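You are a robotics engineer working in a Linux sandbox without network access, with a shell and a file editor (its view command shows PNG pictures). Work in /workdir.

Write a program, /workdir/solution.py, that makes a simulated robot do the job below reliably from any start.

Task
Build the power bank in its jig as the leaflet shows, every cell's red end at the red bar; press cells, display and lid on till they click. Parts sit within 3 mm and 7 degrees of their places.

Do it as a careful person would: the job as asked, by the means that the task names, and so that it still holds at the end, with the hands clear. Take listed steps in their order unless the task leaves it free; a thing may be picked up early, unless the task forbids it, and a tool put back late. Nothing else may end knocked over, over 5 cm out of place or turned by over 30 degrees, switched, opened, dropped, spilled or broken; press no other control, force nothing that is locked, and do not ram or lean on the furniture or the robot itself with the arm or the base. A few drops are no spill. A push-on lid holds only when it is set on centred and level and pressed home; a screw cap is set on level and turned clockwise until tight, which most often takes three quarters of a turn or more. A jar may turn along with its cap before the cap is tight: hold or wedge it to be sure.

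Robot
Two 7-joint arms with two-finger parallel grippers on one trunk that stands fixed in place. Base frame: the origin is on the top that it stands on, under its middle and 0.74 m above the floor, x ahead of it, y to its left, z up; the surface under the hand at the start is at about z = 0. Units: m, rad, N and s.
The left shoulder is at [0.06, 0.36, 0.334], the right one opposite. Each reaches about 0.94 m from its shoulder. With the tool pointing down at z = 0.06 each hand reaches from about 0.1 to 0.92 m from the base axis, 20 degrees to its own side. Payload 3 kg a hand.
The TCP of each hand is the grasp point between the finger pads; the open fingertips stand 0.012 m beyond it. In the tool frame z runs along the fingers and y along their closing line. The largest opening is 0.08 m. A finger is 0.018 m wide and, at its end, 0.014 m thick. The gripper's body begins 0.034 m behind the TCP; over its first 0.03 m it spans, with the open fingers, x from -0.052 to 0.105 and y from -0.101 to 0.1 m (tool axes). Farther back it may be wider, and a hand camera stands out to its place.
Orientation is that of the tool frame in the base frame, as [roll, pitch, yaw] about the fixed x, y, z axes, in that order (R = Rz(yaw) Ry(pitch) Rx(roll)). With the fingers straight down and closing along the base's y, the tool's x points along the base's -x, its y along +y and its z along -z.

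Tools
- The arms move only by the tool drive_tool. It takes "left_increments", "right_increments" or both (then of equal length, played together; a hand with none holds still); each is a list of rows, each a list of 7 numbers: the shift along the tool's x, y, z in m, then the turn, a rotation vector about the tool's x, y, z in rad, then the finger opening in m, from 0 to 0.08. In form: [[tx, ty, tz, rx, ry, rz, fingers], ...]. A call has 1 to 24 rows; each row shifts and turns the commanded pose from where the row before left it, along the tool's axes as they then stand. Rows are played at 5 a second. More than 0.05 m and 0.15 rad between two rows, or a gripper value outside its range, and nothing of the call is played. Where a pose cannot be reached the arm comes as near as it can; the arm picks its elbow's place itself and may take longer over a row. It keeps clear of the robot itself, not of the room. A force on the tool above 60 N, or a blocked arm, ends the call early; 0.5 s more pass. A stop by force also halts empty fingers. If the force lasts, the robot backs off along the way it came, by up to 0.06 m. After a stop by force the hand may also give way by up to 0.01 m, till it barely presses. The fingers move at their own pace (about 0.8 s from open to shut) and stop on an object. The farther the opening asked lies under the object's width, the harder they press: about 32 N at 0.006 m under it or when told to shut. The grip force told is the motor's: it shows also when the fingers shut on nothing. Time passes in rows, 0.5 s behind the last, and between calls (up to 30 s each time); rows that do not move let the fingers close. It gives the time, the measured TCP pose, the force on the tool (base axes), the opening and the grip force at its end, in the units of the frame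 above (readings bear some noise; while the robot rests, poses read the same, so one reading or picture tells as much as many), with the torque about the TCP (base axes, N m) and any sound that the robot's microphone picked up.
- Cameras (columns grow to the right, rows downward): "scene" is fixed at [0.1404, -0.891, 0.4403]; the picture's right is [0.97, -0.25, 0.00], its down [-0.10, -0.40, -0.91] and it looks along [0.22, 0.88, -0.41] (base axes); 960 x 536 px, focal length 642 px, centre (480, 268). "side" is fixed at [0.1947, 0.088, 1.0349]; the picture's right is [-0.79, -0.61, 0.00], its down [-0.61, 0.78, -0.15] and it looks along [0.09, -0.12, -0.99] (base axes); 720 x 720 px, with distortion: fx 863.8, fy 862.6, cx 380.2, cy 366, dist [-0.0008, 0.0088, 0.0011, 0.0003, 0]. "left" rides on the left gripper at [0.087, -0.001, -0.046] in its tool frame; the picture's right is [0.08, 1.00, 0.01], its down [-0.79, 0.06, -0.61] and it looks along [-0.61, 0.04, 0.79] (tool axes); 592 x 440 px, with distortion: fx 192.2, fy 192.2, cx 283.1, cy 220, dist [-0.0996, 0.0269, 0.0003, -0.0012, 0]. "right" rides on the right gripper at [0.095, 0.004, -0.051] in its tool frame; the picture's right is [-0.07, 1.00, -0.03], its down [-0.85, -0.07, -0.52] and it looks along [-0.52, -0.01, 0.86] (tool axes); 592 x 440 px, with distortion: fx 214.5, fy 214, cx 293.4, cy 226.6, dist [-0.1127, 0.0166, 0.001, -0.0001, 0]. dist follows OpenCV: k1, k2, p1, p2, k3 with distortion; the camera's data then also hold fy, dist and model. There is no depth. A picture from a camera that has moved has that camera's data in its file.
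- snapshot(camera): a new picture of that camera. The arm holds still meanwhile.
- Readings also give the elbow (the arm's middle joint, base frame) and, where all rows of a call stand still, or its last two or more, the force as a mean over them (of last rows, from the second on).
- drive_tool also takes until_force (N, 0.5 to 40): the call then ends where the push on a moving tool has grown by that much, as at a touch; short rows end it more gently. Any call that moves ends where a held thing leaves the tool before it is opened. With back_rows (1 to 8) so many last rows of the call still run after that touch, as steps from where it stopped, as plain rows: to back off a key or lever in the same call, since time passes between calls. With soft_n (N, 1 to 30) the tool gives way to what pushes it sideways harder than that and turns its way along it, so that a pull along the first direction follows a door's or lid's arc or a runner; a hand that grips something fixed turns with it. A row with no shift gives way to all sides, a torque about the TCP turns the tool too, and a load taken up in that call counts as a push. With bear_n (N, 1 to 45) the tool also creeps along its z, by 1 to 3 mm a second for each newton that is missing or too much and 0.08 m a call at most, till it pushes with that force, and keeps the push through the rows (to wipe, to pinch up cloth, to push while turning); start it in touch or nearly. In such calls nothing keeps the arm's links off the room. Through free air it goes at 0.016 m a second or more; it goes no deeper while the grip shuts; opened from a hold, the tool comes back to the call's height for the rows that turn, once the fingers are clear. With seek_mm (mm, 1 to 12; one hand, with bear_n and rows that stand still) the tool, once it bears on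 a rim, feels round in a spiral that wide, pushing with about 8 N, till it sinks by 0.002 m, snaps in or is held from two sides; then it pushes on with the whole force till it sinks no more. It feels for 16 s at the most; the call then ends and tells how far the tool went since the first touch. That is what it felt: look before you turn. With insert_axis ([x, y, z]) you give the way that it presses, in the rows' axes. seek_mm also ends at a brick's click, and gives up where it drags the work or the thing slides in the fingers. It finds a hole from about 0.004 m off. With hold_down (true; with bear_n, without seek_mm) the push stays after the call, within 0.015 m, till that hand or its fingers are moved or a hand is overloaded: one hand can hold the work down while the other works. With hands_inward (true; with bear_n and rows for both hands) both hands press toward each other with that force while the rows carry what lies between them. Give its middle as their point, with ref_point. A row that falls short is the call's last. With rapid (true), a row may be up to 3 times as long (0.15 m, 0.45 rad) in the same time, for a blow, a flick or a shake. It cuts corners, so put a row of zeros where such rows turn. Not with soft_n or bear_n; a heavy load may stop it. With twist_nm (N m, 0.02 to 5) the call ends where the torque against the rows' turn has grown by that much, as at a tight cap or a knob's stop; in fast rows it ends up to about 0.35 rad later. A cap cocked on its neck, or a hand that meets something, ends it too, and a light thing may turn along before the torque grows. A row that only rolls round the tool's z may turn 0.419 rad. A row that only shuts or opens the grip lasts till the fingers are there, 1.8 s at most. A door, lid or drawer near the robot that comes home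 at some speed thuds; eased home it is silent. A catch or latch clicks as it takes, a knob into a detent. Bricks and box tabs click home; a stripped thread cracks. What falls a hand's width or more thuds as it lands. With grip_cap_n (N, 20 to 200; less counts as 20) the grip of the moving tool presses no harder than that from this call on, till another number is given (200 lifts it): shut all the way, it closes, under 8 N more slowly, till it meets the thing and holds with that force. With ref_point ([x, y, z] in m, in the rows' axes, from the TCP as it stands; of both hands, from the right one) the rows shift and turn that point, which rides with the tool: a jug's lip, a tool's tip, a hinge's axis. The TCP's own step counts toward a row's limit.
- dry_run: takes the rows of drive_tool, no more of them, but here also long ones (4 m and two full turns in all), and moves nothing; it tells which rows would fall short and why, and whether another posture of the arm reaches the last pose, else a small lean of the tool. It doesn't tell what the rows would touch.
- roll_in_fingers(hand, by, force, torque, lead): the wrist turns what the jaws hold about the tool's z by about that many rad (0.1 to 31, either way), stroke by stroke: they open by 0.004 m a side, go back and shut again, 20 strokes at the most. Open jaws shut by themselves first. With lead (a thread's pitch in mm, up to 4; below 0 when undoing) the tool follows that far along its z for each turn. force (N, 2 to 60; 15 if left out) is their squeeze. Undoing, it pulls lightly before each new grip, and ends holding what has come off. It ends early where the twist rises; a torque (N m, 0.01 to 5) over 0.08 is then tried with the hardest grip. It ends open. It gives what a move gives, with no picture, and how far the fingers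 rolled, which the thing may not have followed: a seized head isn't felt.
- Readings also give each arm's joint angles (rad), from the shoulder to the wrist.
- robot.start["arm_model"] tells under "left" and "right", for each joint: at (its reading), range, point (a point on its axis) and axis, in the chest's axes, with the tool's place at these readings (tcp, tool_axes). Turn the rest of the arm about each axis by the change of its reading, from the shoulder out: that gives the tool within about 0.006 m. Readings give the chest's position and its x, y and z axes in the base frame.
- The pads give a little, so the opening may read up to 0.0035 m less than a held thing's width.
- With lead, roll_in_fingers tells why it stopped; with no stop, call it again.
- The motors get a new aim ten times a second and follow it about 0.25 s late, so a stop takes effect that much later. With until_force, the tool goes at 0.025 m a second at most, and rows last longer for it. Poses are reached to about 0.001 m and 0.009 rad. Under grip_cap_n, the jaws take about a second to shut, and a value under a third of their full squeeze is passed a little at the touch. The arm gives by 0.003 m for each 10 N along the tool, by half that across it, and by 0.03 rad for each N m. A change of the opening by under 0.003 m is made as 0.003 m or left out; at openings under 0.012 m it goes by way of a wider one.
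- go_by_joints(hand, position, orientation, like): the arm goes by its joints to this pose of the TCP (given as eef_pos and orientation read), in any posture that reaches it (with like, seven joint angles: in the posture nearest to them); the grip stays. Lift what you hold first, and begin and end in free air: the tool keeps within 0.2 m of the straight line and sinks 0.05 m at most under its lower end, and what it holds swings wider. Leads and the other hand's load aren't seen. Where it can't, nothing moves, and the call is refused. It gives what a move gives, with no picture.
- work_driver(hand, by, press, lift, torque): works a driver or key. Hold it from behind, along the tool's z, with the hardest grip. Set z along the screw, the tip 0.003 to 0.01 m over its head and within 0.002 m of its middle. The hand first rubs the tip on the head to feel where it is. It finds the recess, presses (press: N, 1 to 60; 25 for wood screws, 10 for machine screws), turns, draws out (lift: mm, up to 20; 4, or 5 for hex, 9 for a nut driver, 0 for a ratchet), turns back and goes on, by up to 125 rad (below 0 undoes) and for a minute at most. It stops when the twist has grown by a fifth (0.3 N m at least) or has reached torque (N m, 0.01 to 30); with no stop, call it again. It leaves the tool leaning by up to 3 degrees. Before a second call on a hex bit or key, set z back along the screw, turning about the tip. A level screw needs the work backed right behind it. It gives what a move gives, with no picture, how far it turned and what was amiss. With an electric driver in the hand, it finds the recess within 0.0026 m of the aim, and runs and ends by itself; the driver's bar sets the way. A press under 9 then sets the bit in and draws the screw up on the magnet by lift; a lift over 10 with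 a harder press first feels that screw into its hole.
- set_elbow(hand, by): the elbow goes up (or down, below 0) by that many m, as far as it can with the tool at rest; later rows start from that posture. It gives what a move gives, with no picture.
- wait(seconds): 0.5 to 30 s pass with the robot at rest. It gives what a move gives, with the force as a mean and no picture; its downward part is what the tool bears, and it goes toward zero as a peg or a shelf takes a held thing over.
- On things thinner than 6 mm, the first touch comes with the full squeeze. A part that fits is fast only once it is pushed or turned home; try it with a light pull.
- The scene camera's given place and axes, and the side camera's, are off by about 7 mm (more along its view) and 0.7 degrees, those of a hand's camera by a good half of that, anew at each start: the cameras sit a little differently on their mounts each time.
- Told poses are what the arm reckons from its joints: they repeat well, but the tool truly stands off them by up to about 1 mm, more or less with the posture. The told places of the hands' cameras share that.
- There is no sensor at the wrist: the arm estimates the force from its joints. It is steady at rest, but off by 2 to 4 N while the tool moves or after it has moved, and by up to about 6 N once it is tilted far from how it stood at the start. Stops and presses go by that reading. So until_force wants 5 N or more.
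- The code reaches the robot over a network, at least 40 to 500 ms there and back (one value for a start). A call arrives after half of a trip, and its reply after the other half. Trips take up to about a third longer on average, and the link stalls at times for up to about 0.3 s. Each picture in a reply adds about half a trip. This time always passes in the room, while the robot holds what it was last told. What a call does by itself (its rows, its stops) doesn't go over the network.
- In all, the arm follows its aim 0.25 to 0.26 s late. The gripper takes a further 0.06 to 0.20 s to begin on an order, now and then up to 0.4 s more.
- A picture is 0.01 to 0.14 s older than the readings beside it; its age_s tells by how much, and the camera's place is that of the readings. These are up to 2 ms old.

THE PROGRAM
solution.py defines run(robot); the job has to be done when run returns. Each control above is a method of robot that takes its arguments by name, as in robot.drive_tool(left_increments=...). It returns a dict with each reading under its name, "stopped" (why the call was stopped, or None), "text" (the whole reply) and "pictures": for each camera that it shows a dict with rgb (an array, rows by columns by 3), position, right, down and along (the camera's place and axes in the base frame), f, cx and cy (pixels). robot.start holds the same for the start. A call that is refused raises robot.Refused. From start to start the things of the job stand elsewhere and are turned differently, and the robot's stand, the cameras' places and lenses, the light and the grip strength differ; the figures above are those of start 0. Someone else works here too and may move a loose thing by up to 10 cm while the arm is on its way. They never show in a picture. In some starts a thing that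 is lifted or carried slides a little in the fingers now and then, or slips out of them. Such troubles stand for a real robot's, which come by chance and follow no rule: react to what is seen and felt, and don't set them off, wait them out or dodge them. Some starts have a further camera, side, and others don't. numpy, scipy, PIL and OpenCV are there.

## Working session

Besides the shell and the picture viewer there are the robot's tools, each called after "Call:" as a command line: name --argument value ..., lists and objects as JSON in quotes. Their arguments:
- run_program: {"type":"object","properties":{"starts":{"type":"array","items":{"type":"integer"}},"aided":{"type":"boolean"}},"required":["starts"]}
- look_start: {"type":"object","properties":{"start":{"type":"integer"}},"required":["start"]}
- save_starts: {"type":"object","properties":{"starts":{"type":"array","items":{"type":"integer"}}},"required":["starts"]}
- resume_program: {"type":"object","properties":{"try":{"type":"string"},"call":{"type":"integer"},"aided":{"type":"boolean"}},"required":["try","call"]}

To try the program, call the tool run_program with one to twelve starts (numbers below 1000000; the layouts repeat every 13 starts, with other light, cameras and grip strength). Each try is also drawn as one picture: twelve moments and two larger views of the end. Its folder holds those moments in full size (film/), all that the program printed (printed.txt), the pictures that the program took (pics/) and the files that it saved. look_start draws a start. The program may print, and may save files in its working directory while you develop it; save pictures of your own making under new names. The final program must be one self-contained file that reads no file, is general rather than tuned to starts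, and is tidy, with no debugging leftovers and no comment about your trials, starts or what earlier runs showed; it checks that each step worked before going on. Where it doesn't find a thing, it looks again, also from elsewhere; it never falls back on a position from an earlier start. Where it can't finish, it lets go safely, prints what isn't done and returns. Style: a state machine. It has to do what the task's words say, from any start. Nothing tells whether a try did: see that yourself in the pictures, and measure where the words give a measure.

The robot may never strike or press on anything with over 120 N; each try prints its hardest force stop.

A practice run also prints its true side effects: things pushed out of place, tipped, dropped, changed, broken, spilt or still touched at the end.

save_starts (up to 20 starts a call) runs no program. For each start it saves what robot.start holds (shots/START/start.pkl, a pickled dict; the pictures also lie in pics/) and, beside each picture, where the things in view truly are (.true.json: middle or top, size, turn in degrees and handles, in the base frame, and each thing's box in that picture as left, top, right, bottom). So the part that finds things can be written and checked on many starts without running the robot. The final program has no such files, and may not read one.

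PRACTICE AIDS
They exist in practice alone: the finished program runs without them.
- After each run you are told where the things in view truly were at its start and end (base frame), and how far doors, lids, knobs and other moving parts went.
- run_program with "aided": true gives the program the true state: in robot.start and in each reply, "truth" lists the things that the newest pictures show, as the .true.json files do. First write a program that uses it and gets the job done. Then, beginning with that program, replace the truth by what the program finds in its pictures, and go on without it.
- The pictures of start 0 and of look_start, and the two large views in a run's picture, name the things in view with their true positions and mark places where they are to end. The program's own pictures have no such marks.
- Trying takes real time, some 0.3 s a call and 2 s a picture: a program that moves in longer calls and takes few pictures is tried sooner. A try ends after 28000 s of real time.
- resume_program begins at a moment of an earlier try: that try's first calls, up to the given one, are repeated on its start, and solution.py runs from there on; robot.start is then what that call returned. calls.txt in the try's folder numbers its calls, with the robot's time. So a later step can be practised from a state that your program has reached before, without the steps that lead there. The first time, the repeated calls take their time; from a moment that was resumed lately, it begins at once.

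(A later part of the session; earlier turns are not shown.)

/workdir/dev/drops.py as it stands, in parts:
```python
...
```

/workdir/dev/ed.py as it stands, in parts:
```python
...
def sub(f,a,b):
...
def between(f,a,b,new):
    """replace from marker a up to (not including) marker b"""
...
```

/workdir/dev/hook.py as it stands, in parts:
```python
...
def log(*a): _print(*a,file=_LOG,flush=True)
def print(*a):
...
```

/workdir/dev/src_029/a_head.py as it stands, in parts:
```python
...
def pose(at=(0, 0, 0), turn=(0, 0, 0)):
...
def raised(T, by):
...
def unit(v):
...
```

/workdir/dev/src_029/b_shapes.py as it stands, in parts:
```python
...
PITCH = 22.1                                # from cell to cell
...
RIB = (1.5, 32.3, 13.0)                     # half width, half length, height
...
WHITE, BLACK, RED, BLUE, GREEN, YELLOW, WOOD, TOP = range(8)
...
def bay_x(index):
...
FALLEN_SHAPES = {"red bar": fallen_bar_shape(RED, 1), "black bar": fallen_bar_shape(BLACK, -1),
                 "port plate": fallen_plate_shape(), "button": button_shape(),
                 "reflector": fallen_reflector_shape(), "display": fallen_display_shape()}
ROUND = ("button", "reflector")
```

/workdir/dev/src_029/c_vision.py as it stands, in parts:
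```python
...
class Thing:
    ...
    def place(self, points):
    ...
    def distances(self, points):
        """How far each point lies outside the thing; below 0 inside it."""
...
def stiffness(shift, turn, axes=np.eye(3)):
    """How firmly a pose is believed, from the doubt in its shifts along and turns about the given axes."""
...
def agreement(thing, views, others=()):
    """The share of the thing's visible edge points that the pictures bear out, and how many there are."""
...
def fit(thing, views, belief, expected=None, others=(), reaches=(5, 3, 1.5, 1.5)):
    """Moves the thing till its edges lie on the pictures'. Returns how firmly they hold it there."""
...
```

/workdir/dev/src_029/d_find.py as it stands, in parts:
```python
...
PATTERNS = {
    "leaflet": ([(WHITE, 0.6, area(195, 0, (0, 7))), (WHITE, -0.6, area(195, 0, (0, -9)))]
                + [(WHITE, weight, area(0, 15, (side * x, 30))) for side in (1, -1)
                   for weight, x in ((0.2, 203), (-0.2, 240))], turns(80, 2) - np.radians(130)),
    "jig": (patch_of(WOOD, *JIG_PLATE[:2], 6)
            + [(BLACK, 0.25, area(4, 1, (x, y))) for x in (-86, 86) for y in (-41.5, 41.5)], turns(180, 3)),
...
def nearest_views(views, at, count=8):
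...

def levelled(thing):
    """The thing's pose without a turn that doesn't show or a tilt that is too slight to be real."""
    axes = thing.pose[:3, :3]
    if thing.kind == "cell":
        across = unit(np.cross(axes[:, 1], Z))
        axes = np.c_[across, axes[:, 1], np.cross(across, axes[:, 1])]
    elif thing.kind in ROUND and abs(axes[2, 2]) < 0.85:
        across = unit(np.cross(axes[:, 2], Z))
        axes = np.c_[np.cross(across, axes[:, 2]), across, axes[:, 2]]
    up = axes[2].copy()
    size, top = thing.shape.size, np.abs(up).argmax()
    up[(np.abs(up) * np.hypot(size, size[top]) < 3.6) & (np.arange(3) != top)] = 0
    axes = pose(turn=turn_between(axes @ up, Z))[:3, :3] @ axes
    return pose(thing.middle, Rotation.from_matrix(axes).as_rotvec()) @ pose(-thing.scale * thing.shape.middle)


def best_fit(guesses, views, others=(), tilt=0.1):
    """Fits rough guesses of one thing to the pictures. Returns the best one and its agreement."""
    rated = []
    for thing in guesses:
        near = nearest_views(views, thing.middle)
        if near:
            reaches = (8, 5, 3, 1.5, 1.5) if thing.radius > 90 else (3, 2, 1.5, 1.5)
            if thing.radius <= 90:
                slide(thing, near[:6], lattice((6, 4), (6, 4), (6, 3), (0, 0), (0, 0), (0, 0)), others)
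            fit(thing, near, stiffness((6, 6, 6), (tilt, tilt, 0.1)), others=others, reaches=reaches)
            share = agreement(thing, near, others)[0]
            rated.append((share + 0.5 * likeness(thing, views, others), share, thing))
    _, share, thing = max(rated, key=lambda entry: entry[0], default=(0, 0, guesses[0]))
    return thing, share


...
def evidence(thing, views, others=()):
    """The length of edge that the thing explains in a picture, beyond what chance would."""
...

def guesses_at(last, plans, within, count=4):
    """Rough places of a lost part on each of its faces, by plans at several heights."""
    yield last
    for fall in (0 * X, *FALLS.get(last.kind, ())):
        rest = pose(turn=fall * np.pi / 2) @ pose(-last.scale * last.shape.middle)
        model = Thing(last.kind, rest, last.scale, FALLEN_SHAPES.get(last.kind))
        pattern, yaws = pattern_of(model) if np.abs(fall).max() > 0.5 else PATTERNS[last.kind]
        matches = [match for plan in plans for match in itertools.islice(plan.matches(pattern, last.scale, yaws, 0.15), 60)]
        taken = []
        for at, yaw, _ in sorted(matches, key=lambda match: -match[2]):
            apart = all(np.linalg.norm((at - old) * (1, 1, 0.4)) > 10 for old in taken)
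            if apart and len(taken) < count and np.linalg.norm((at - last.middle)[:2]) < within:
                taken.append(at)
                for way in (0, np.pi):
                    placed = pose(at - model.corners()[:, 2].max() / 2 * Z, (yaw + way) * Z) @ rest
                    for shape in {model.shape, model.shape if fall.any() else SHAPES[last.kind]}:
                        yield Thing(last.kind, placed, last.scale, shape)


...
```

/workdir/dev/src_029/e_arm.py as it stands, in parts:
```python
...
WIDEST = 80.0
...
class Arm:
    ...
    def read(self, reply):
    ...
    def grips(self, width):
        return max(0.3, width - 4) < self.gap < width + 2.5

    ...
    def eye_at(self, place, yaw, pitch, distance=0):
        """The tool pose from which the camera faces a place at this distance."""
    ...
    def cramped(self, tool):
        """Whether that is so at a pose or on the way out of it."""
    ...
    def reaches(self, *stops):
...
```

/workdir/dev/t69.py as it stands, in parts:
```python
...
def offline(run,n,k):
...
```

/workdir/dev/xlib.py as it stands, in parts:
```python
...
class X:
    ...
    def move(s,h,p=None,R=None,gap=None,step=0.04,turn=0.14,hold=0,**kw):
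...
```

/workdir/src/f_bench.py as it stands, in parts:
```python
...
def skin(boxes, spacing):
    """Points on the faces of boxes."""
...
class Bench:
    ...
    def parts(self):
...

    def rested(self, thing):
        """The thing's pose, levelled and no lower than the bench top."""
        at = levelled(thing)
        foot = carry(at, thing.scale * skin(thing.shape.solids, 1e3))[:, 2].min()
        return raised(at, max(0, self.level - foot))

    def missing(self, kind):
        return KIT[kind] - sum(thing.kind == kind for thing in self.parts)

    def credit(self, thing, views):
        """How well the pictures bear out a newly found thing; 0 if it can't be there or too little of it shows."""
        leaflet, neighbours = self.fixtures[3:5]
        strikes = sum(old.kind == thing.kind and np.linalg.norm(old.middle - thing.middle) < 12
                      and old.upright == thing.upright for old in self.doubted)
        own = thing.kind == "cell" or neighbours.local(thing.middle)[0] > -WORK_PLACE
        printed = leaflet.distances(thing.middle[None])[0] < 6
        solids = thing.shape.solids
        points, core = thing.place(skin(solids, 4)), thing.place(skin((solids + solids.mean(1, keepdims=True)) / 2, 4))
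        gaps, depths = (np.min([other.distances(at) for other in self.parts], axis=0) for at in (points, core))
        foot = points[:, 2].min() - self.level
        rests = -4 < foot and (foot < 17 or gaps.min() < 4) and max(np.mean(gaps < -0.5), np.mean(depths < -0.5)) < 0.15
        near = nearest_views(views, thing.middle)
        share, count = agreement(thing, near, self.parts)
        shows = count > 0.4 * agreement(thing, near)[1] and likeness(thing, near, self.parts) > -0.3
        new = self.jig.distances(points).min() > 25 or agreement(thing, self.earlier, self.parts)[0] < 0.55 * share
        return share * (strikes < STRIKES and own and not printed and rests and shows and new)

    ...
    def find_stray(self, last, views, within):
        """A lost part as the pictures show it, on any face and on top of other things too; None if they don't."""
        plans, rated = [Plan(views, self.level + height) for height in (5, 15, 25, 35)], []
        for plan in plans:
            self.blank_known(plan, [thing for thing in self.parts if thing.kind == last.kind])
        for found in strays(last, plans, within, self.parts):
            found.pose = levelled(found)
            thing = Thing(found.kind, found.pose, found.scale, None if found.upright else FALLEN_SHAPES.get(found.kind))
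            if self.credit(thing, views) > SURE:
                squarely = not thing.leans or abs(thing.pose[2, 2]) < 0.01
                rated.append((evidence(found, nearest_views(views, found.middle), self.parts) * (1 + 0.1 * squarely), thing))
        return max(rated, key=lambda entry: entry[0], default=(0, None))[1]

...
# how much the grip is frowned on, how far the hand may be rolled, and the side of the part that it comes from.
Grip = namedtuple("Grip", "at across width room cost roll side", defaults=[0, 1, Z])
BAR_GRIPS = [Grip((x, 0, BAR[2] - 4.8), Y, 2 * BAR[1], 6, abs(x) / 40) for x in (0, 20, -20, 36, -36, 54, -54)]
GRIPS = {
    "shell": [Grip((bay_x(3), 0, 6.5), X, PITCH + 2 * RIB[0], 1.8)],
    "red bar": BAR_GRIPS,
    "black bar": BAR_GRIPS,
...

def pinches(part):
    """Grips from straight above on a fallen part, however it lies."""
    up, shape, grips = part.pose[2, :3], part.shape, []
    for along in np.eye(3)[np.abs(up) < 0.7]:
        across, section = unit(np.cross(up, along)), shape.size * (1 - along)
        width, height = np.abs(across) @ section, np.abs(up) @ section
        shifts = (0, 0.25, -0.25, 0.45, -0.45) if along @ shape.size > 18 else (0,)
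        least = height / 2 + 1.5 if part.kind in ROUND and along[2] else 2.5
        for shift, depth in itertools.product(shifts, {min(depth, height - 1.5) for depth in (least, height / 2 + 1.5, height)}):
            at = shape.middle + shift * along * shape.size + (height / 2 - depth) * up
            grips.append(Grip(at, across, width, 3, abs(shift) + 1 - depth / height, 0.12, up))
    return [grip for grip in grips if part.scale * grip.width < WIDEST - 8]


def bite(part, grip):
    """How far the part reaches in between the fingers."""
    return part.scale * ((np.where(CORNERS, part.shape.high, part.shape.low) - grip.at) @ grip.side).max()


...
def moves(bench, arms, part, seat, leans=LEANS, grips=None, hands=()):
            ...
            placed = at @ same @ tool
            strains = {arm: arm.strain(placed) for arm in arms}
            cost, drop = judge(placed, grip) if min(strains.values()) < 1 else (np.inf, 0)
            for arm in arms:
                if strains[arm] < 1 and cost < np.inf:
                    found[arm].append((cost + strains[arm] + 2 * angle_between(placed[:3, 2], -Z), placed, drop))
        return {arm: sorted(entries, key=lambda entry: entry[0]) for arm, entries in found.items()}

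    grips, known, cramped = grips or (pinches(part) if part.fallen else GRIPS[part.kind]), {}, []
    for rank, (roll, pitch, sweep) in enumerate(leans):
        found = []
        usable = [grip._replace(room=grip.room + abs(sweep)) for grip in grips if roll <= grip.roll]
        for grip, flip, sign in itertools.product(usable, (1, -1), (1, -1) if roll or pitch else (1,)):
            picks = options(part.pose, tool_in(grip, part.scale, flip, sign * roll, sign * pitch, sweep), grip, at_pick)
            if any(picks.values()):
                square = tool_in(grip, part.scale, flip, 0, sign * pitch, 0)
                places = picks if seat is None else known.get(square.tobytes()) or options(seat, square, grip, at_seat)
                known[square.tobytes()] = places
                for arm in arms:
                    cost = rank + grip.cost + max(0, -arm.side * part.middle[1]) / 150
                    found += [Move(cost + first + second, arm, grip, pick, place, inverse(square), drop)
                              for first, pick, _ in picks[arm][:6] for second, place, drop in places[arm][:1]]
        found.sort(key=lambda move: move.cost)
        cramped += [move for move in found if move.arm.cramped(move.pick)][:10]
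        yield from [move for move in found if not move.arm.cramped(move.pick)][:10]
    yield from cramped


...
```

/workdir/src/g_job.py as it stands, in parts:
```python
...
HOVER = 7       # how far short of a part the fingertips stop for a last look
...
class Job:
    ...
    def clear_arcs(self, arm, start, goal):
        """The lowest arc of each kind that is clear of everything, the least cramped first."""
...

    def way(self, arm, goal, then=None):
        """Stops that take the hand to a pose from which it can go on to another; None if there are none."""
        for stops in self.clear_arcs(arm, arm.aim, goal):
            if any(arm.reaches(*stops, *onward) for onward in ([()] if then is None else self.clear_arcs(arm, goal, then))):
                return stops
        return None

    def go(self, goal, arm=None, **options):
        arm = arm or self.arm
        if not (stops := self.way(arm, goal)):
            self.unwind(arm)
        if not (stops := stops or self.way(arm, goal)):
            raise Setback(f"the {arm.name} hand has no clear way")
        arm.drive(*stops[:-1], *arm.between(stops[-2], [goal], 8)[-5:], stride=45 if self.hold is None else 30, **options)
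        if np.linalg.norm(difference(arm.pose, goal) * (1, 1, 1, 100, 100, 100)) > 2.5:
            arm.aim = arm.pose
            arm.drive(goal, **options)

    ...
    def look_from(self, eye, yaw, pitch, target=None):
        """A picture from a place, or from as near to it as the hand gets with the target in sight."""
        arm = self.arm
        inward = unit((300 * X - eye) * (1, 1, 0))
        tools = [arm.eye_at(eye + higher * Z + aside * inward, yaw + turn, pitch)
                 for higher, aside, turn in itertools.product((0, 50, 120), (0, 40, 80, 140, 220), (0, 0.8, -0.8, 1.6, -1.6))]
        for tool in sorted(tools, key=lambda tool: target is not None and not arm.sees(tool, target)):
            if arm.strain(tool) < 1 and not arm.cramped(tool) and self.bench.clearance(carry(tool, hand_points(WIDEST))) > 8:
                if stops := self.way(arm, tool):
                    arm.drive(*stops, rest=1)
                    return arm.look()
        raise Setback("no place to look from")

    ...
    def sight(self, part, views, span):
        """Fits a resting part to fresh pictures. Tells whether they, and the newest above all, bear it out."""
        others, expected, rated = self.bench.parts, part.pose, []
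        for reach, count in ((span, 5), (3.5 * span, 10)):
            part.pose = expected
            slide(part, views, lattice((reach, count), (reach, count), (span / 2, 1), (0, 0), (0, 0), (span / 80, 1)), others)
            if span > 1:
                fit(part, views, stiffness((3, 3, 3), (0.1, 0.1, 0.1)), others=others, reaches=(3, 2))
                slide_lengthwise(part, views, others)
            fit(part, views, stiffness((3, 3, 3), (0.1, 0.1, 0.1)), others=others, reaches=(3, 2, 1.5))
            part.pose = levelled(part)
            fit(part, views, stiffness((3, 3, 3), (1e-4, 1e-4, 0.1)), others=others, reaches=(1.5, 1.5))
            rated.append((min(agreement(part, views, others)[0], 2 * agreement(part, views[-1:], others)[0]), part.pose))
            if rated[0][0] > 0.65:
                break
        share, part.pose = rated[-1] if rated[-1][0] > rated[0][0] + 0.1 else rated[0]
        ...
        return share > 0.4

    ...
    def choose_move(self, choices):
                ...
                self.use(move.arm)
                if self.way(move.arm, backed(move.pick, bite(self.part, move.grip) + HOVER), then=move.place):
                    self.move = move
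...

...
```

```bash
cd /workdir && sed -n 270,300p src/g_job.py; cat dev/ed.py; cat dev/hook.py; cat dev/p3.py; cat dev/t89.py dev/t90.py; nproc
```

```text
        view = self.arm.look()
        steady, slid = (self.part.at(view.tool @ self.hold) for _ in range(2))
        axes, lever = view.tool[:3, :3], slid.pose[:3, 3] - carry(view.tool, (TIP - 3) * Z)
        fit(steady, [view], stiffness((0.4, 0.3, 0.01), (1e-4, 1e-4, 0.01), axes), reaches=(1.5, 1.5))
        slide(slid, [view], np.array([np.r_[np.cross(turn * axes[:, 1], lever) - (down + 2) * Z, turn * axes[:, 1]]
                                      for down, turn in lattice((6, 12), (min(0.2, 10 / slid.radius), 8))]))
        fit(slid, [view], stiffness((0.4, 0.3, 1), (1e-4, 0.03, 0.01), axes), reaches=(2, 1.5, 1.5))
        plain = agreement(slid, [view])[0] > max(agreement(steady, [view])[0] + 0.2, 0.45)
        self.part.pose = (slid if plain and (self.pecks or slid.radius > 90) else steady).pose
        self.hold = inverse(view.tool) @ self.part.pose

    def holding(self):
        return self.hold is not None and self.arm.grips(self.width)

    @property
    def width(self):
        return self.part.scale * self.move.grip.width

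    def let_go(self, by=LET_GO):
        arm = self.arm
        self.part.pose, self.hold = arm.pose @ self.hold, None
        arm.drive(opening=max(self.width, arm.gap) + 2 * by, rest=2)
        arm.drive(raised(arm.aim, 6), raised(arm.aim, 22), stride=6)

    @property
    def clicked(self):
        return any(arm.clicked for arm in self.arms)

    def bear_down(self):
        """Pushes ever harder, without drifting sideways, till a step after the click or up to the firmest push."""
        arm, start = self.arm, self.arm.pose
import re
def sub(f,a,b):
    f='/workdir/'+f; s=open(f).read(); assert s.count(a)==1,(f,a,s.count(a)); open(f,'w').write(s.replace(a,b))
def between(f,a,b,new):
    """replace from marker a up to (not including) marker b"""
    f='/workdir/'+f; s=open(f).read(); assert s.count(a)==1,(f,a,s.count(a)); i=s.index(a); j=s.index(b,i+1) if b else len(s); open(f,'w').write(s[:i]+new+s[j:])
A,B,C,D,E,F,G='src/a_head.py src/b_shapes.py src/c_vision.py src/d_find.py src/e_arm.py src/f_bench.py src/g_job.py'.split(); H='dev/hook.py'


# ======================================================================= DEV ONLY
import time, pickle, os, copy, traceback, faulthandler, resource
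np.set_printoptions(precision=2, suppress=True, linewidth=220)
_LOG=None; _T0=time.time()
_print=print
def log(*a): _print(*a,file=_LOG,flush=True)
def print(*a):
    if not a[0].startswith('Setback'): _print(' '.join(a)[:40])
def show(T): return np.r_[T[:3,3],Rotation.from_matrix(T[:3,:3]).as_euler('xyz',degrees=True)]
def dshow(a,b):
    d=difference(inverse(b)@a,np.eye(4)); return np.r_[d[:3],np.degrees(d[3:])]
DROPS={}; _RNG=None
def _sabotage(k):
    j=_JOB
    if _STATE!='bring' or j.aside is not None or j.pecks or j.hold is None or not DROPS.get(j.part.kind) or len(next(v for x,v in k.items() if x.endswith('increments')))<5: return False
    DROPS[j.part.kind]-=1; return True
def SETUP(job): pass
class Proxy:
    def __init__(s,r): s.r=r; s.start=r.start; s.Refused=r.Refused; s.n=0; s.truth=None; s.t={}
    def __getattr__(s,name):
        def call(**k):
            if name=='drive_tool' and _sabotage(k):
                key=next(x for x in k if x.endswith('increments')); rows=k[key]; i=_RNG.integers(1,len(rows)); rows=[list(x) for x in rows[:i+3]]
                for x in rows[i:]: x[6]=min(.08,_JOB.width/1000+.012)
                s.r.drive_tool(**{key:rows}); r=dict(s.r.drive_tool(**{key:[[0]*7]*3})); s.n+=2; r['stopped']='SABOTAGE: the held thing left the tool'
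                log(f'    [{s.n}] sabotage left the tool at',np.round(1000*np.array(r[key.replace('increments','eef_pos')]))); return r
            t=time.time(); s.n+=1; r=getattr(s.r,name)(**k); s.t[name]=s.t.get(name,0)+time.time()-t
            if r.get('truth'): s.truth=r['truth']
            if name=='drive_tool':
                extra=[l for l in r['text'].split('\n') if not l.startswith(('left_','right_','chest','clock','left joints','right joints'))]
                extra=[l for l in extra if 'as much as was asked' not in l and not l.startswith('stops so far')]
                if extra: log(f'    [{s.n}]',' / '.join(extra)[:400])
            if name=='go_by_joints' and s.t.get('gj')!=s.n-1: log(f'    [{s.n}] unwind from',np.array(k['like']))
            if name=='go_by_joints': s.t['gj']=s.n
            if name=='dry_run':
                bad=[f'{k}: {v}' for k,v in r.items() if 'fall short' in k]
                if bad and s.t.setdefault('bad',0)<60: s.t['bad']+=1; log(f'    [{s.n}] dry',bad[0][:200])
            return r
        return call
def _wrap(cls,name,after):
    f=getattr(cls,name)
    def g(self,*a,**k): return after(f,self,*a,**k)
    g.__name__=name; setattr(cls,name,g)
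def _thing(t): return (t.kind,t.pose.copy(),t.scale)
def _unthing(kind,at,scale): return Thing(kind,at,scale,None if at[2,2]>.85 else FALLEN_SHAPES.get(kind))
def _stray(f,b,last,views,within):
    t0=time.process_time(); t=f(b,last,views,within); tr=_JOB.robot.truth or []
    c=[(np.round(1000*np.array(x['centre'])),x['tilt']) for x in tr if KIND.get(x['name'])==last.kind and all(u.kind!=last.kind or np.linalg.norm(u.middle-1000*np.array(x['centre']))>8 for u in b.parts)]
    log(f'    stray {last.kind} [{views[0].n}] within {within}:',t and t.middle,t and f'tilt {np.degrees(np.arccos(t.pose[2,2].clip(-1,1))):.0f} share {agreement(t,nearest_views(views,t.middle),b.parts)[0]:.2f}','TRUE',*[f'{a} {b}' for a,b in c],f'{time.process_time()-t0:.0f}s'); return t
def _take(f,j,move,hand):
    log('    take',move.arm.name,f'grip {move.grip.width:.0f} at {move.grip.at[0]:.0f} cost {move.cost:.1f}',move.arm.coordinates(move.pick)); h=f(j,move,hand); log('    taken',dshow(h,move.hold),f'gap {move.arm.gap:.1f}',move.arm.force); return h
def _look(f,arm):
    r=arm.robot.snapshot(camera=arm.name); p=r['pictures'][arm.name]; v=arm.view(p); v.n=arm.robot.n; j=_JOB; _LAST[:]=_LAST[-3:]+[v]
    q={k:x for k,x in p.items() if k!='rgb'}; q['png']=cv2.imencode('.png',p['rgb'])[1]
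    pickle.dump(dict(pic=q,hand=arm.name,q=arm.joints,gap=arm.gap,n=v.n,state=_STATE,kind=j.part.kind if j.part else None,step=len(STEPS)-len(j.steps),hold=j.hold,truth=r.get('truth'),
        rig=(arm.rig.error,arm.rig.camera,arm.rig.balance),things=[_thing(t) for t in j.bench.parts],part=j.part and _thing(j.part)),_VIEWS); _VIEWS.flush()
    if j.hold is not None and r.get('truth'):
        t=j.part.at(v.tool@j.hold); c=[x for x in r['truth'] if KIND.get(x['name'])==t.kind]
        if c:
            x=min(c,key=lambda x:np.linalg.norm(1000*np.array(x['centre'])-t.middle)); d=1000*np.array(x['centre'])-t.middle
            if np.abs(d).max()>1.6 or (x['tilt']>1 and t.kind!='cell'): log(f'    [{v.n}] TRUTH off',d@v.tool[:3,:3],'tilt',x['tilt'])
    return v
KIND={'power bank shell':'shell','red contact bar':'red bar','black contact bar':'black bar','power bank board':'board','port plate':'port plate','cell strap':'strap','lamp reflector':'reflector','power button':'button','round cell':'cell','charge display':'display','power bank lid':'lid'}
_wrap(Arm,'look',_look); _wrap(Bench,'find_stray',_stray); _wrap(Job,'take_over',_take)
def _feel(f,arm,*stops,**k):
    r=f(arm,*stops,**k)
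    if 'until_force' in k or 'bear_n' in k or (_STATE=='press' and k.get('stride',9)<2):
        log(f'    [{arm.robot.n}] {"seek" if "bear_n" in k else "feel"}',difference(arm.pose,raised(_JOB.seated_tool,_JOB.move.drop) if _STATE=='insert' else stops[-1])[:3],f'z {arm.pose[2,3]:.2f} F',arm.force,f'gap {arm.gap:.2f}')
    return r
_wrap(Arm,'feel',_feel)
def _home(f,arm,T,*a,**k):
    n=arm.robot.n; f(arm,T,*a,**k); log('    home',arm.robot.n-n,difference(arm.pose,T)*(1,1,1,1e3,1e3,1e3))
_wrap(Arm,'home_in',_home)
def _sight(f,j,part,views,*a,**k):
    p=part.pose; r=f(j,part,views,*a,**k); log('    sight',[v.n for v in views],dshow(part.pose,p),np.array([agreement(part,[v],j.bench.parts)[0] for v in views]),f'foot {part.corners()[:,2].min()-j.bench.level:.2f}'); return r
_wrap(Job,'sight',_sight)
def _refit(f,j,views,*a,**k):
    B=[t for t in j.bench.built if t.kind in('shell','board')]; P=[t.pose for t in B]; r=f(j,views,*a,**k)
    if B: log('    base',[v.n for v in views],*[x for t,p in zip(B,P) for x in (dshow(t.pose,p)[[0,1,5]],round(agreement(t,views,j.bench.parts)[0],2))])
_wrap(Job,'refit_assembly',_refit)
def _inseat(f,j,part):
    r=f(j,part)
    if _STATE=='check': log('    verdict',r,np.array(j.off_seat(part)),'felt',j.felt_home,f'share {agreement(part,_LAST[-2:],j.bench.parts)[0]:.2f}')
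    return r
_wrap(Job,'in_seat',_inseat); _LAST=[]
def _save(job):
    b=job.bench
    pickle.dump(dict(level=b.level,scale=b.scale,jig=_thing(b.jig),fixtures=[_thing(t) for t in b.fixtures],loose=[_thing(t) for t in b.loose],built=[_thing(t) for t in b.built],left=len(job.steps),arm=job.arms.index(job.arm),
        arms=[({k:v for k,v in vars(a).items() if k not in('robot','rig')},vars(a.rig)) for a in job.arms],n=job.robot.n,low=b.plan.low,top=b.plan.maps[TOP].astype(np.float16)),open(f'state{job.robot.n}.pkl','wb'))
def _load(robot,path):
    d=pickle.load(open(path,'rb')); arms=iter(d['arms']); init=Arm.__init__
    def fake(a,robot,name):
        av,rv=next(arms); vars(a).update(av); a.robot=robot; a.rig=Rig(None,None); vars(a.rig).update(rv)
    Arm.__init__=fake; job=Job(robot); Arm.__init__=init; b=job.bench
    b.level,b.scale,b.jig=d['level'],d['scale'],Thing(*d['jig'])
    for k in('fixtures','loose','built'): setattr(b,k,[_unthing(*t) for t in d[k]])
    b.plan=Plan.__new__(Plan); vars(b.plan).update(maps={TOP:d['top'].astype(np.float32)},low=d.get('low',np.array(PLAN_LOW)),size=d['top'].shape,level=b.level+10,views=[])
    job.steps=STEPS[len(STEPS)-d['left']:]; job.arm=job.arms[d['arm']]; robot.n=d['n']
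    return job
def run(robot):
    global _LOG,_VIEWS,_JOB,_STATE,_RNG
    _RNG=np.random.default_rng(int(sum(p['rgb'].sum() for p in robot.start.get('pictures',{}).values())))
    _LOG=open('log.txt','w'); _VIEWS=open('views.pkl','wb'); robot=Proxy(robot); faulthandler.enable(_LOG)
    job=_JOB=Job(robot) if not RESUME else _load(robot,RESUME)
    pickle.dump({a.name:(a.rig.model,a.rig.chest) for a in job.arms},open('rigs.pkl','wb'))
    def state(f,j):
        global _STATE
        _STATE=f.__name__
        if _STATE=='next_step' and j.bench.jig:
            _save(j); log(f'== step {len(STEPS)-len(j.steps)} {j.steps[0].kind if j.steps else ""} call {robot.n} t {time.time()-_T0:.0f} cpu {time.process_time():.0f} mb {resource.getrusage(0).ru_maxrss//1024}')
            if len(STEPS)-len(j.steps)>=UNTIL: return None
        h=j.hold
        try: r=f(j)
        except (Setback,robot.Refused) as e: log(f'  !! {_STATE} [{robot.n}]',e); raise
        except Exception: log(f'  !! {_STATE} [{robot.n}] the code EXCEPTION',traceback.format_exc()); _print('EXCEPTION'); raise
        if _STATE=='survey':
            log(f'  scale {j.bench.scale:.4f} level {j.bench.level:.2f}','missing',[k for k in KIT if j.bench.missing(k)],[(t.kind,t.pose[:2,3].round()) for t in j.bench.fixtures[3:]],show(j.bench.jig.pose))
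        elif _STATE=='approach' and j.move: log('  approach',j.arm.name,f'grip {j.move.grip.width:.0f} at {j.move.grip.at[0]:.0f} cost {j.move.cost:.1f} drop {j.move.drop:.1f}',j.move.pick[:3,3].round(),j.arm.coordinates(j.move.pick)[[3,4,6]],j.arm.coordinates(j.move.place)[[3,4,6]])
        elif _STATE=='grasp' and j.hold is not None: log('  grasp',f'gap-width {j.arm.gap-j.part.scale*j.move.grip.width:.2f} hold',show(DOWN@j.hold))
        elif h is not None and j.hold is not None and h is not j.hold: log(' ',_STATE,'hold change',difference(j.hold,h)*(1,1,1,57.3,57.3,57.3))
        elif _STATE not in('next_step','insert','press','check','start'): log(' ',_STATE,'->',r and r.__name__)
        return r
    names=[n for n in list(vars(Job))]; names=names[names.index('start'):]
    for n in names:
        if not n.startswith('_'): _wrap(Job,n,state)
    if RESUME: job.start=job.next_step
    SETUP(job)
    try: job.run()
    except Exception: log(traceback.format_exc()); raise
    finally: log('END left',len(job.steps),'calls',robot.n,f't {time.time()-_T0:.0f}',{k:round(v) for k,v in robot.t.items()})
PATIENCE=16
def SETUP(job):
    DROPS.update({k:int(_RNG.random()<p) for k,p in {'red bar':.4,'black bar':.4,'port plate':.5,'cell':.3,'strap':.2,'display':.6,'reflector':.6,'button':.6}.items()})
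    give_up=Job.give_up
    def skip(j):
        log('  SKIP',j.step.kind); j.steps.pop(0); j.effort=j.presses=0; j.tried=[]; j.lost=None; return j.next_step
    def give_up2(j):
        r=give_up(j); return r if j.step.kind in('board','shell') else skip(j)
    Job.give_up=give_up2
# usage: t89.py tag half [kind]   runs find_stray on the saved cases
import os; os.environ['OMP_NUM_THREADS']=os.environ['OPENBLAS_NUM_THREADS']='1'
exec(open('cs.py').read()); cv2.setNumThreads(1)
tag,half=sys.argv[1],int(sys.argv[2]); kinds=sys.argv[3:]; out={}
names=[n[:-4] for n in sorted(os.listdir('cases'))]
runs=sorted({n.rsplit('_',1)[0] for n in names})
names=sorted([n for n in names if runs.index(n.rsplit('_',1)[0])%2==half],key=lambda n:(n.rsplit('_',1)[0],int(n.rsplit('_',1)[1])))
prev=None
for name in names:
    c,b,vs,last=load_case(name)
    if kinds and c['kind'] not in kinds or last.kind!=c['kind']: continue
    if c['within']==25:
        last=prev if prev is not None and prev.kind==c['kind'] and np.linalg.norm(prev.middle-c['aim'])<10 else last.at(pose(c['aim']-last.middle)@last.pose)
    t0=time.process_time(); f=b.find_stray(last,vs,c['within'])
    if c['within']==190: prev=f
    there=np.linalg.norm((c['true']-last.middle)[:2])<c['within']
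    out[name]=dict(kind=c['kind'],within=c['within'],there=there,off=f and np.linalg.norm(f.middle-c['true']),tilt=c['tilt'],ftilt=f and np.degrees(np.arccos(f.pose[2,2].clip(-1,1))),share=f and agreement(f,vs,b.parts)[0],pose=f and f.pose,t=time.process_time()-t0,ev=f and evidence(f,vs,b.parts))
    pickle.dump(out,open(f'res_{tag}_{half}.pkl','wb'))
import pickle,sys,glob,collections,numpy as np
def get(tag): return {k:v for f in glob.glob(f'res_{tag}_?.pkl') for k,v in pickle.load(open(f,'rb')).items()}
def verdict(r):
    if r['off'] is None: return 'MISS' if r['there'] else 'none'
    if r['off']>6: return 'FALSE'
    return 'ok' if r['kind']=='cell' or abs(r['ftilt']-r['tilt'])<20 else 'TILT'
R=get(sys.argv[1]); O=get(sys.argv[2]) if len(sys.argv)>2 else None
C=collections.defaultdict(collections.Counter)
for k,r in sorted(R.items()):
    v=verdict(r); C[r['kind']][f"{r['within']}{v}"]+=1
    if (v not in('ok','none') and not O) or (O and k in O and (verdict(O[k])!=v or v not in('ok','none') and len(sys.argv)>3)):
        print(k.replace('start',''),r['kind'],r['within'],O and verdict(O[k]) or '',v,r['tilt'],*(() if r['off'] is None else (f"{r['ftilt']:.0f} off {r['off']:.0f} sh {r['share']:.2f} ev {r['ev']:.0f}",)))
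for k,c in C.items(): print(k,dict(sorted(c.items())))
print(len(R),'mean t',np.mean([r['t'] for r in R.values()]).round(1))
2
```

```bash
cd /workdir && sed -n '/^class Thing/,/^def \|^class [A-SU-Z]/p' src/*.py | head -120; cat dev/cs.py; cat dev/t91.py; cat dev/t92.py; python dev/drops.py 029 | tail -30
```

```text
class Thing:
    def __init__(self, kind, at, scale, shape=None, identity=None):
        self.kind, self.pose, self.scale = kind, at, scale
        self.shape = shape or SHAPES[kind]
        self.identity = identity or object()    # shared by the same thing at other poses

    def place(self, points):
        return carry(self.pose, self.scale * np.asarray(points, float))

    def local(self, points):
        return carry(inverse(self.pose), points) / self.scale

    @property
    def middle(self):
        return self.place(self.shape.middle)

    @property
    def upright(self):
        return self.pose[2, 2] > 0.85

    @property
    def leans(self):
        return np.abs(self.pose[2, :3]).max() < 0.999

    @property
    def fallen(self):
        return self.shape in FALLEN_SHAPES.values()

    @property
    def radius(self):
        return self.scale * np.linalg.norm(self.shape.size) / 2

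    def corners(self, margin=0):
        return self.place(np.where(CORNERS, self.shape.high + margin, self.shape.low - margin))

    def at(self, other_pose):
        return Thing(self.kind, other_pose, self.scale, self.shape, self.identity)

    def besides(self, things):
        return [thing for thing in things if thing.identity is not self.identity]

    def turned(self, turn):
        """The thing turned about its middle, in its own axes."""
        middle = self.scale * self.shape.middle
        return self.at(self.pose @ pose(middle, turn) @ pose(-middle))

    def distances(self, points):
        """How far each point lies outside the thing; below 0 inside it."""
        low, high = self.shape.solids.transpose(1, 2, 0)[..., None]
        local = np.ascontiguousarray(self.local(points).T)[:, None]
        beyond = np.maximum(low - local, local - high, order="C")
        return self.scale * (np.sqrt((np.maximum(beyond, 0) ** 2).sum(0)) + np.minimum(beyond.max(0), 0)).min(0)

    def hides(self, points, eye, margin):
        return crossed(self.local(points), self.local(eye), self.shape.solids + margin * np.array([[-1], [1]]))


def tints(rgb, rig):
exec(open('lab.py').read())
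def load_case(name):
    c=pickle.load(open(f'cases/{name}.pkl','rb')); rigs={}
    for h,v in c['rigs'].items(): rigs[h]=Rig(None,None); vars(rigs[h]).update(v)
    def mk(s):
        p=dict(s['pic']); p['rgb']=cv2.imdecode(p['png'],1); v=View(p,rigs[s['hand']],s['q'],s['gap']); v.raw=p['rgb']; v.n=s['n']; return v
    b=Bench([]); s=c['views'][0]; b.level,b.scale=c['level'],c['scale']; b.fixtures=[Thing(*t) for t in c['fixtures']]
    un=lambda k,at,sc:Thing(k,at,sc,None if at[2,2]>.85 else FALLEN_SHAPES.get(k))
    T=[un(*t) for t in s['things']]; b.jig,b.built,b.loose=T[0],T[1:1+s['step']],T[1+s['step']:]; b.earlier=[mk(x) for x in c['old']]
    return c,b,[mk(x) for x in c['views']],un(*s['part'])
exec(open('cs.py').read())
ims=[];L=[]; rng=np.random.default_rng(0); TP=pickle.load(open('truep.pkl','rb')) if os.path.exists('truep.pkl') else {}
for name in sys.argv[1:]:
    name=name.replace('_','_start',1); c,b,vs,last=load_case(name); sh=FALLEN_SHAPES[c['kind']]; best=[]
    if name not in TP:
      G=[]
      for i in range(1500):
        R=Rotation.from_euler('ZXZ',(rng.uniform(0,360),c['tilt'],rng.uniform(0,360)),degrees=True)
        t=Thing(c['kind'],pose(c['true'],R.as_rotvec())@pose(-b.scale*sh.middle),b.scale,sh)
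        if t.corners()[:,2].min()>b.level-3: G.append((evidence(t,vs[:2],b.parts),t))
      for _,t in sorted(G,key=lambda e:-e[0])[:12]:
        shake(t,vs,b.parts); fit(t,vs,stiffness((4,4,4),(.2,.2,.2)),others=b.parts,reaches=(3,2,1.5)); t=right_way_round(t,vs,b.parts,.2)
        if np.linalg.norm(t.middle-c['true'])<8: best.append((evidence(t,vs,b.parts),t.pose))
      if not best: print(name,'no fit'); ims.append(crop(vs[0],c['true'],70,330)); L.append(name); continue
      TP[name]=max(best,key=lambda e:e[0])[1]; pickle.dump(TP,open('truep.pkl','wb'))
    t=Thing(c['kind'],TP[name],b.scale,sh); l=t.at(levelled(t))
    plans=[Plan(vs,b.level+h) for h in(5,15,25,35)]
    for p in plans: b.blank_known(p,[])
    G=list(guesses_at(last,plans,190))
    print(name,t.pose[2,:3],f'off {np.linalg.norm(t.middle-c["true"]):.1f} share {agreement(t,vs,b.parts)[0]:.2f} ev {evidence(t,vs,b.parts):.0f} credit {b.credit(t,vs):.2f} | levelled {agreement(l,vs,b.parts)[0]:.2f} | guesses',len(G),np.sort([np.linalg.norm(g.middle-t.middle) for g in G])[:8:2].round(),flush=True)
    ims.append(overlay(t,vs[0],b.parts,n=330,pad=25)); L.append(name)
sheet(ims,4,labels=L)
exec(open('cs.py').read())
ims=[];L=[]; TP=pickle.load(open('truep.pkl','rb'))
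for name in sys.argv[1:]:
    name=name.replace('_','_start',1); c,b,vs,last=load_case(name); t=Thing(c['kind'],TP[name],b.scale,FALLEN_SHAPES[c['kind']])
    plans=[Plan(vs,b.level+h) for h in(5,15,25,35)]
    for p in plans: b.blank_known(p,[])
    out=[]
    for fall in (0*X,*FALLS[last.kind]):
        rest = pose(turn=fall * np.pi / 2) @ pose(-last.scale * last.shape.middle); model = Thing(last.kind, rest, last.scale, FALLEN_SHAPES.get(last.kind))
        pattern, yaws = pattern_of(model) if np.abs(fall).max() > 0.5 else PATTERNS[last.kind]
        M=sorted([m for p in plans for m in itertools.islice(p.matches(pattern,last.scale,yaws,.15),60)],key=lambda m:-m[2]); taken=[]
        for at,yaw,s in M:
            if all(np.linalg.norm((at-o)*(1,1,.4))>10 for o in taken) and np.linalg.norm((at-last.middle)[:2])<190:
                taken.append(at)
                if np.linalg.norm((at-t.middle)[:2])<15: out.append((len(taken),round(s,2),round(M[0][2],2))); break
        else: out.append(None)
    print(name,out,[(u.kind,round(u.distances(t.corners()).min())) for u in b.parts if u.distances(t.place(skin(t.shape.solids,4))).min()<0])
    p=plans[0 if t.middle[2]-b.level<11 else 1]; i,j=p.index(t.middle[:2])
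    for m in (np.dstack([p.maps[BLACK]]*3),np.dstack([p.maps[WHITE],p.maps[BLACK]*.5,p.maps[BLUE]])):
        m=np.pad(m,((90,90),(90,90),(0,0)))[i:i+180,j:j+180]; ims.append(cv2.resize((m*255).astype(np.uint8)[::-1,::-1],(330,330))); L.append(name)
sheet(ims,4,labels=L)
100 12 display @606: aside
100 13 reflector @666: aside
100 14 button @717: approach isn't where it was
101 10 cell @584: aside
104 0 shell @125: aside
104 10 cell @546: aside
105 1 red bar @157: approach has no clear way
106 1 red bar @167: approach has no clear way
106 9 cell @488: approach isn't where it was
106 10 cell @562: aside
106 15 lid @798: aside
107 13 reflector @632: approach isn't where it was
99 6 cell @347: bring was stopped: stopped in row 
99 12 display @646: approach has no clear way x7; search_widely no display is in sig x6; hand_over didn't close on  x3; aside; grasp the fingers didn't close on  x2; approach isn't where it was
```

```bash
cd /workdir && cp -r src dev/src_031 && python - <<'EOF'
import re,glob,collections,numpy as np
D=collections.defaultdict(list)
for f in sorted(glob.glob('runs/02[2-9]*/log.txt')+glob.glob('runs/03*/log.txt')):
    kind=None;g=None
    for l in open(f):
        m=re.match(r'== step \d+ (.*) call',l)
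        if m: kind=m[1]
        m=re.match(r'  approach \w+ grip (\d+)',l)
        if m: g=int(m[1])
        m=re.match(r'  grasp gap-width (\S+)',l)
        if m: D[kind].append((float(m[1]),g,f.split('/')[1]))
for k,v in D.items():
    a=np.array([x[0] for x in v]); print(k,len(a),np.percentile(a,[0,2,50,98,100]).round(2),[x for x in v if x[0]>0.3 or x[0]<-2.8])
EOF
cat dev/t69.py; grep -n "trunk\|\"foot\"" src/b_shapes.py; grep -n "^RIB\|^PITCH\|^SHELL\|^BUTTON\|^REFLECTOR\|^PLATE\|^BAR\b\|^BAR \|^DISPLAY\|^LID\|^HANDLE" src/b_shapes.py; sed -n '/^def shell_shape/,/^def /p' src/b_shapes.py
```

```text
shell 60 [-1.55 -1.52 -1.13 -0.26 -0.13] []
red bar 56 [-1.59 -1.48 -1.19 -0.79  1.5 ] [(1.5, 17, '031_start121')]
black bar 61 [-1.86 -1.54 -1.22 -0.79 -0.1 ] []
board 51 [-1.67 -1.61 -1.26 -0.94 -0.91] []
port plate 62 [-2.29 -1.48 -1.09 -0.29 -0.13] []
cell 337 [-1.83 -1.56 -1.06 -0.64 -0.34] []
strap 55 [-1.39 -1.27 -1.03 -0.64 -0.64] []
display 69 [-1.61 -1.49 -1.12 -0.3   2.18] [(2.18, 26, '029_start99')]
reflector 68 [-3.2  -2.7  -1.74 -1.26 -0.14] [(-3.2, 15, '023_start86')]
button 71 [-2.46 -2.34 -1.47 -0.34 -0.02] []
lid 54 [-0.78 -0.76 -0.39  0.    0.  ] []
exec(open('lab.py').read())
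import re
def offline(run,n,k):
  b,arms=state_bench(run,n); j=Job.__new__(Job); j.bench,j.arms,j.steps,j.aside,j.tried,j.hold,j.arm,j.effort,j.presses,j.lost=b,arms,STEPS[k:],None,[],None,arms[0],0,0,None
  j.use=lambda a:None
  for a in arms: a.reaches=lambda *a:True; a.aim=tool_pose((370, 460 * a.side, 380), -a.side * np.pi / 2)
  for part in [t for t in b.loose if t.kind==j.step.kind]: print(run,n,part.kind,show(part.pose).round(),'fallen',part.fallen,'jig-local',b.jig.local(part.middle).round(),sorted((round(t.distances(part.corners()).min()),t.kind) for t in part.besides(b.parts)+b.fixtures)[:2])
  t0=time.time(); s=j.next_step
  try:
    while s!=j.approach and s.__name__ in('next_step','make_room'): s=s()
  except Setback as e: print('    ->',e,f'{time.time()-t0:.0f}s'); return
  m=j.move if s==j.approach else None
  print('    ->',s.__name__,m and (j.part.kind,m.arm.name,round(m.cost,1),round(m.grip.width,1),np.array(m.grip.at),m.pick[:3,3].round(),m.arm.coordinates(m.pick)[[3,4,6]],j.aside is not None and j.aside[:2,3].round()),f'{time.time()-t0:.0f}s')
if __name__=='__main__':
 for run in sys.argv[1:]:
  done=set()
  for l in open(f'/workdir/runs/{run}/log.txt'):
    if l.startswith('== step'): n=int(re.search(r'call (\d+)',l)[1]); k=int(l.split()[2])
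    if 'no hand gets' in l and k not in done: done.add(k); offline(run,n,k)
152:def trunk_shape():
387:SHAPES = {"leaflet": leaflet_shape(), "trunk": trunk_shape(), "foot": foot_shape(),
14:SHELL = (93.4, 37.8, 12.0, 1.8, 2.0)        # half length, half width, height, wall, floor
15:SHELL_SIGN = (23.85, 4.0, 1.0)              # y, half length and half width of the + and - strokes
17:PITCH = 22.1                                # from cell to cell
19:RIB = (1.5, 32.3, 13.0)                     # half width, half length, height
20:BAR = (66.9, 1.15, 17.0)
26:DISPLAY_AT = (-11.05, 7.9)
33:PLATE = (1.15, 29.1, 20.1)
38:BUTTON = (5.4, 13.4, 0.5)                   # radius, height, bevel
39:REFLECTOR = (7.4, 10.0, 6.6)                # radius, height, radius of its bright top
40:DISPLAY = (6.92, 12.87, 10.0, 5.68, 11.5)   # half width, half length, height, the same of the screen
41:LID = (93.4, 37.8, 13.3)
42:HANDLE = (-45.1, 42.5, 6.8, 21.0, 28.4)     # x from, to, half width, z from, to
43:LID_WINDOW = (55.55, 7.85, 6.4, 11.85)
44:LID_LENS = (77.0, 16.3, 7.1)
45:LID_HOLE = (55.5, -16.0, 6.3)
def shell_shape():
    s = Shape(3.0)
    x, y, height, wall, floor = SHELL
    s.solid((-x, -y, 0), (x, y, floor))
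    s.solid((-x, -y, 0), (wall - x, y, height))
    s.line((-x, -y, height), (-x, y, height), Z, -X, WHITE)
    for side in (1, -1):
        s.solid((-x, side * (y - wall), 0), (x, side * y, height))
        s.solid((x - 7, side * 25, 0), (x, side * y, height + 1))
        s.line((-x, side * y, height), (x, side * y, height), Z, side * Y, WHITE)
        s.line((x, side * 25, height), (x, side * y, height), Z, X, WHITE)
    for rib in range(7):
        s.solid((bay_x(rib - 0.5) - RIB[0], -RIB[1], 0), (bay_x(rib - 0.5) + RIB[0], RIB[1], RIB[2]))
    for rib in (1, 5):
        s.solid((bay_x(rib - 0.5) - 1.5, -1.5, 0), (bay_x(rib - 0.5) + 1.5, 1.5, 22.7))
    for ledge in LEDGE[:2]:
        s.solid((ledge - LEDGE[2], -LEDGE[3], 0), (ledge + LEDGE[2], LEDGE[3], LEDGE[4]))
    at, long, short = SHELL_SIGN
    for bay in map(bay_x, range(6)):
        s.patch((bay - long, -at - short, floor), (bay + long, -at + short, floor), BLACK)
        for arm, across in ((X, Y), (-X, Y), (Y, X), (-Y, X)):
            middle = np.array([bay, at, floor])
            s.line(middle + long * arm, middle + long * arm, Z, arm, RED)
            for out in (across, -across):
                s.line(middle + 0.65 * long * arm + short * out, middle + 0.65 * long * arm + short * out, Z, out, RED)
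    return s.done()


def bar_shape(colour, back):
```

```bash
cd /workdir && python - <<'EOF'
exec(open('dev/ed.py').read())
# 1
between(G,'    def way(self, arm, goal, then=None):','    def go(self',
'''    def way(self, arm, goal, move=None):
        """Stops that take the hand to a pose from which it can go on with a move; None if there are none."""
        for stops in self.clear_arcs(arm, arm.aim, goal):
            onwards = ([move.pick, *rest] for rest in self.clear_arcs(arm, move.pick, move.place)) if move else [()]
            if any(arm.reaches(*stops, *onward) for onward in onwards):
                return stops
        return None

''')
sub(G,'+ HOVER), then=move.place):','+ HOVER), move):')
# 3
sub(G,'''        tools = [arm.eye_at(eye + higher * Z + aside * inward, yaw + turn, pitch)
                 for higher, aside, turn in itertools.product((0, 50, 120), (0, 40, 80, 140, 220), (0, 0.8, -0.8, 1.6, -1.6))]
''','''        ways = itertools.product((pitch, 0.6), (0, 50, 120), (0, 40, 80, 140, 220), (0, 0.8, -0.8, 1.6, -1.6))
        tools = [arm.eye_at(eye + higher * Z + aside * inward, yaw + turn, lean) for lean, higher, aside, turn in ways]
''')
sub(F,'gaps, depths = (np.min([other.distances(at) for other in self.parts], axis=0) for at in (points, core))',
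      'gaps, depths = (np.min([other.distances(at) for other in self.parts + self.fixtures[:3]], axis=0) for at in (points, core))')
# 4
sub(D,'''def levelled(thing):
''','''def levelled(thing, slight=3.6):
''')
sub(D,'np.hypot(size, size[top]) < 3.6)','np.hypot(size, size[top]) < slight)')
sub(D,'''def best_fit(guesses''','''def settle(thing, views, others=()):
    """Levels a fitted thing, unless the pictures plainly show that it is a little tilted."""
    tilted, thing.pose = thing.at(levelled(thing, 0)), levelled(thing)
    fit(thing, views, stiffness((3, 3, 3), (1e-4, 1e-4, 0.1)), others=others, reaches=(1.5, 1.5))
    if agreement(tilted, views, others)[0] > agreement(thing, views, others)[0] + 0.2:
        thing.pose = tilted.pose


def best_fit(guesses''')
sub(G,'''            part.pose = levelled(part)
            fit(part, views, stiffness((3, 3, 3), (1e-4, 1e-4, 0.1)), others=others, reaches=(1.5, 1.5))
''','''            settle(part, views, others)
''')
between(F,'    def rested(self, thing):','    def missing(self','''    def rested(self, thing):
        """The thing's pose, no lower than the bench top."""
        return raised(thing.pose, max(0, self.level - thing.place(skin(thing.shape.solids, 1e3))[:, 2].min()))

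''')
sub(F,'''            found.pose = levelled(found)
            thing = Thing(found.kind, found.pose, found.scale, None if found.upright else FALLEN_SHAPES.get(found.kind))
''','''            settle(found, near := nearest_views(views, found.middle), self.parts)
            thing = Thing(found.kind, found.pose, found.scale, None if found.upright else FALLEN_SHAPES.get(found.kind))
''')
sub(F,'evidence(found, nearest_views(views, found.middle), self.parts) *','evidence(found, near, self.parts) *')
sub(D,'''def guesses_at(last, plans, within, count=4):
    """Rough places of a lost part on each of its faces, by plans at several heights."""
    yield last
''','''def guesses_at(last, plans, within):
    """Rough places of a lost part on each of its faces, by plans at several heights. Shadows pass for dark parts."""
    yield last
    count = 8 if PATTERNS[last.kind][0][0][0] == BLACK else 4
''')
# 5
sub(E,'self.gap < width + 2.5','self.gap < width + 1')
# 6
between(F,'def pinches(part):','def bite(','''def pinches(part):
    """Grips from straight above on a fallen part, however it lies. Those that end above its widest place are poor."""
    up, shape, grips = part.pose[2, :3], part.shape, []
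    for along in np.eye(3)[np.abs(up) < 0.7]:
        across, section = unit(np.cross(up, along)), shape.size * (1 - along)
        width, height = np.abs(across) @ section, np.abs(up) @ section
        widest = height / 2 if part.kind in ROUND and along[2] else (np.abs(up) * section)[np.abs(across).argmax()]
        shifts = (0, 0.25, -0.25, 0.45, -0.45) if along @ shape.size > 18 else {0, 0.3 * np.sign(round(3 * up @ along))}
        depths = {min(depth, height - 1.5) for depth in (2.5, widest + 1.5, height / 2 + 1.5, height) if depth >= 2.5 or depth == height}
        for shift, depth in itertools.product(shifts, depths):
            at = shape.middle + shift * along * shape.size + (height / 2 - depth) * up
            grips.append(Grip(at, across, width, 3, abs(shift) + 1 - depth / height + POOR * (depth < widest), 0.12, up))
    return [grip for grip in grips if part.scale * grip.width < WIDEST - 8]


''')
sub(F,'''Grip = namedtuple("Grip", "at across width room cost roll side", defaults=[0, 1, Z])
''','''Grip = namedtuple("Grip", "at across width room cost roll side", defaults=[0, 1, Z])
POOR = 5    # the cost of a grip that is a last resort
''')
sub(F,'''    "shell": [Grip((bay_x(3), 0, 6.5), X, PITCH + 2 * RIB[0], 1.8)],
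''','''    "shell": [Grip((bay_x(bay), y, 6.5), X, PITCH + 2 * RIB[0], 1.8, POOR * (abs(bay - 3) + abs(y) / 20))
              for bay, y in ((3, 0), (3, 20), (3, -20), (5, 0), (2, 0), (0, 0))],
''')
sub(F,'''    grips, known, cramped = grips or''','''    def good(move):
        return move.grip.cost < POOR and not move.arm.cramped(move.pick)

    grips, known, poor = grips or''')
sub(F,'''        cramped += [move for move in found if move.arm.cramped(move.pick)][:10]
        yield from [move for move in found if not move.arm.cramped(move.pick)][:10]
    yield from cramped
''','''        poor += [move for move in found if not good(move)][:10]
        yield from [move for move in found if good(move)][:10]
    yield from sorted(poor, key=lambda move: move.cost)
''')
EOF
./mk.sh; cd dev; python - <<'EOF'
exec(open('t69.py').read().split("if __name__")[0])
offline('031_start113',208,0)
EOF
sed -n 150,170p ../src/b_shapes.py
```

```text
2550 solution.py
031_start113 208 shell [100.  48.  -3.  -0.  -0.  98.] fallen False jig-local [ -54. -189.    4.] [(35, 'trunk'), (89, 'jig')]
    -> the shell lies where no hand gets at it 6s


def trunk_shape():
    """The post between the arms, in base axes."""
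    s = Shape(0)
    s.post(58, 12)
    s.post(53, 80)
    s.solid((-110, -30, 80), (102, 30, 128))
    s.solid((-200, -25, 128), (45, 25, 300))
    return s.done()


def foot_shape():
    s = Shape(0)
    s.post(82, 60, 8)
    s.post(76, 300, 8)
    return s.done()


def neighbours_shape():
    """The wall and the work places next door. The origin is where the row of leaflets meets the bench's right end."""
```

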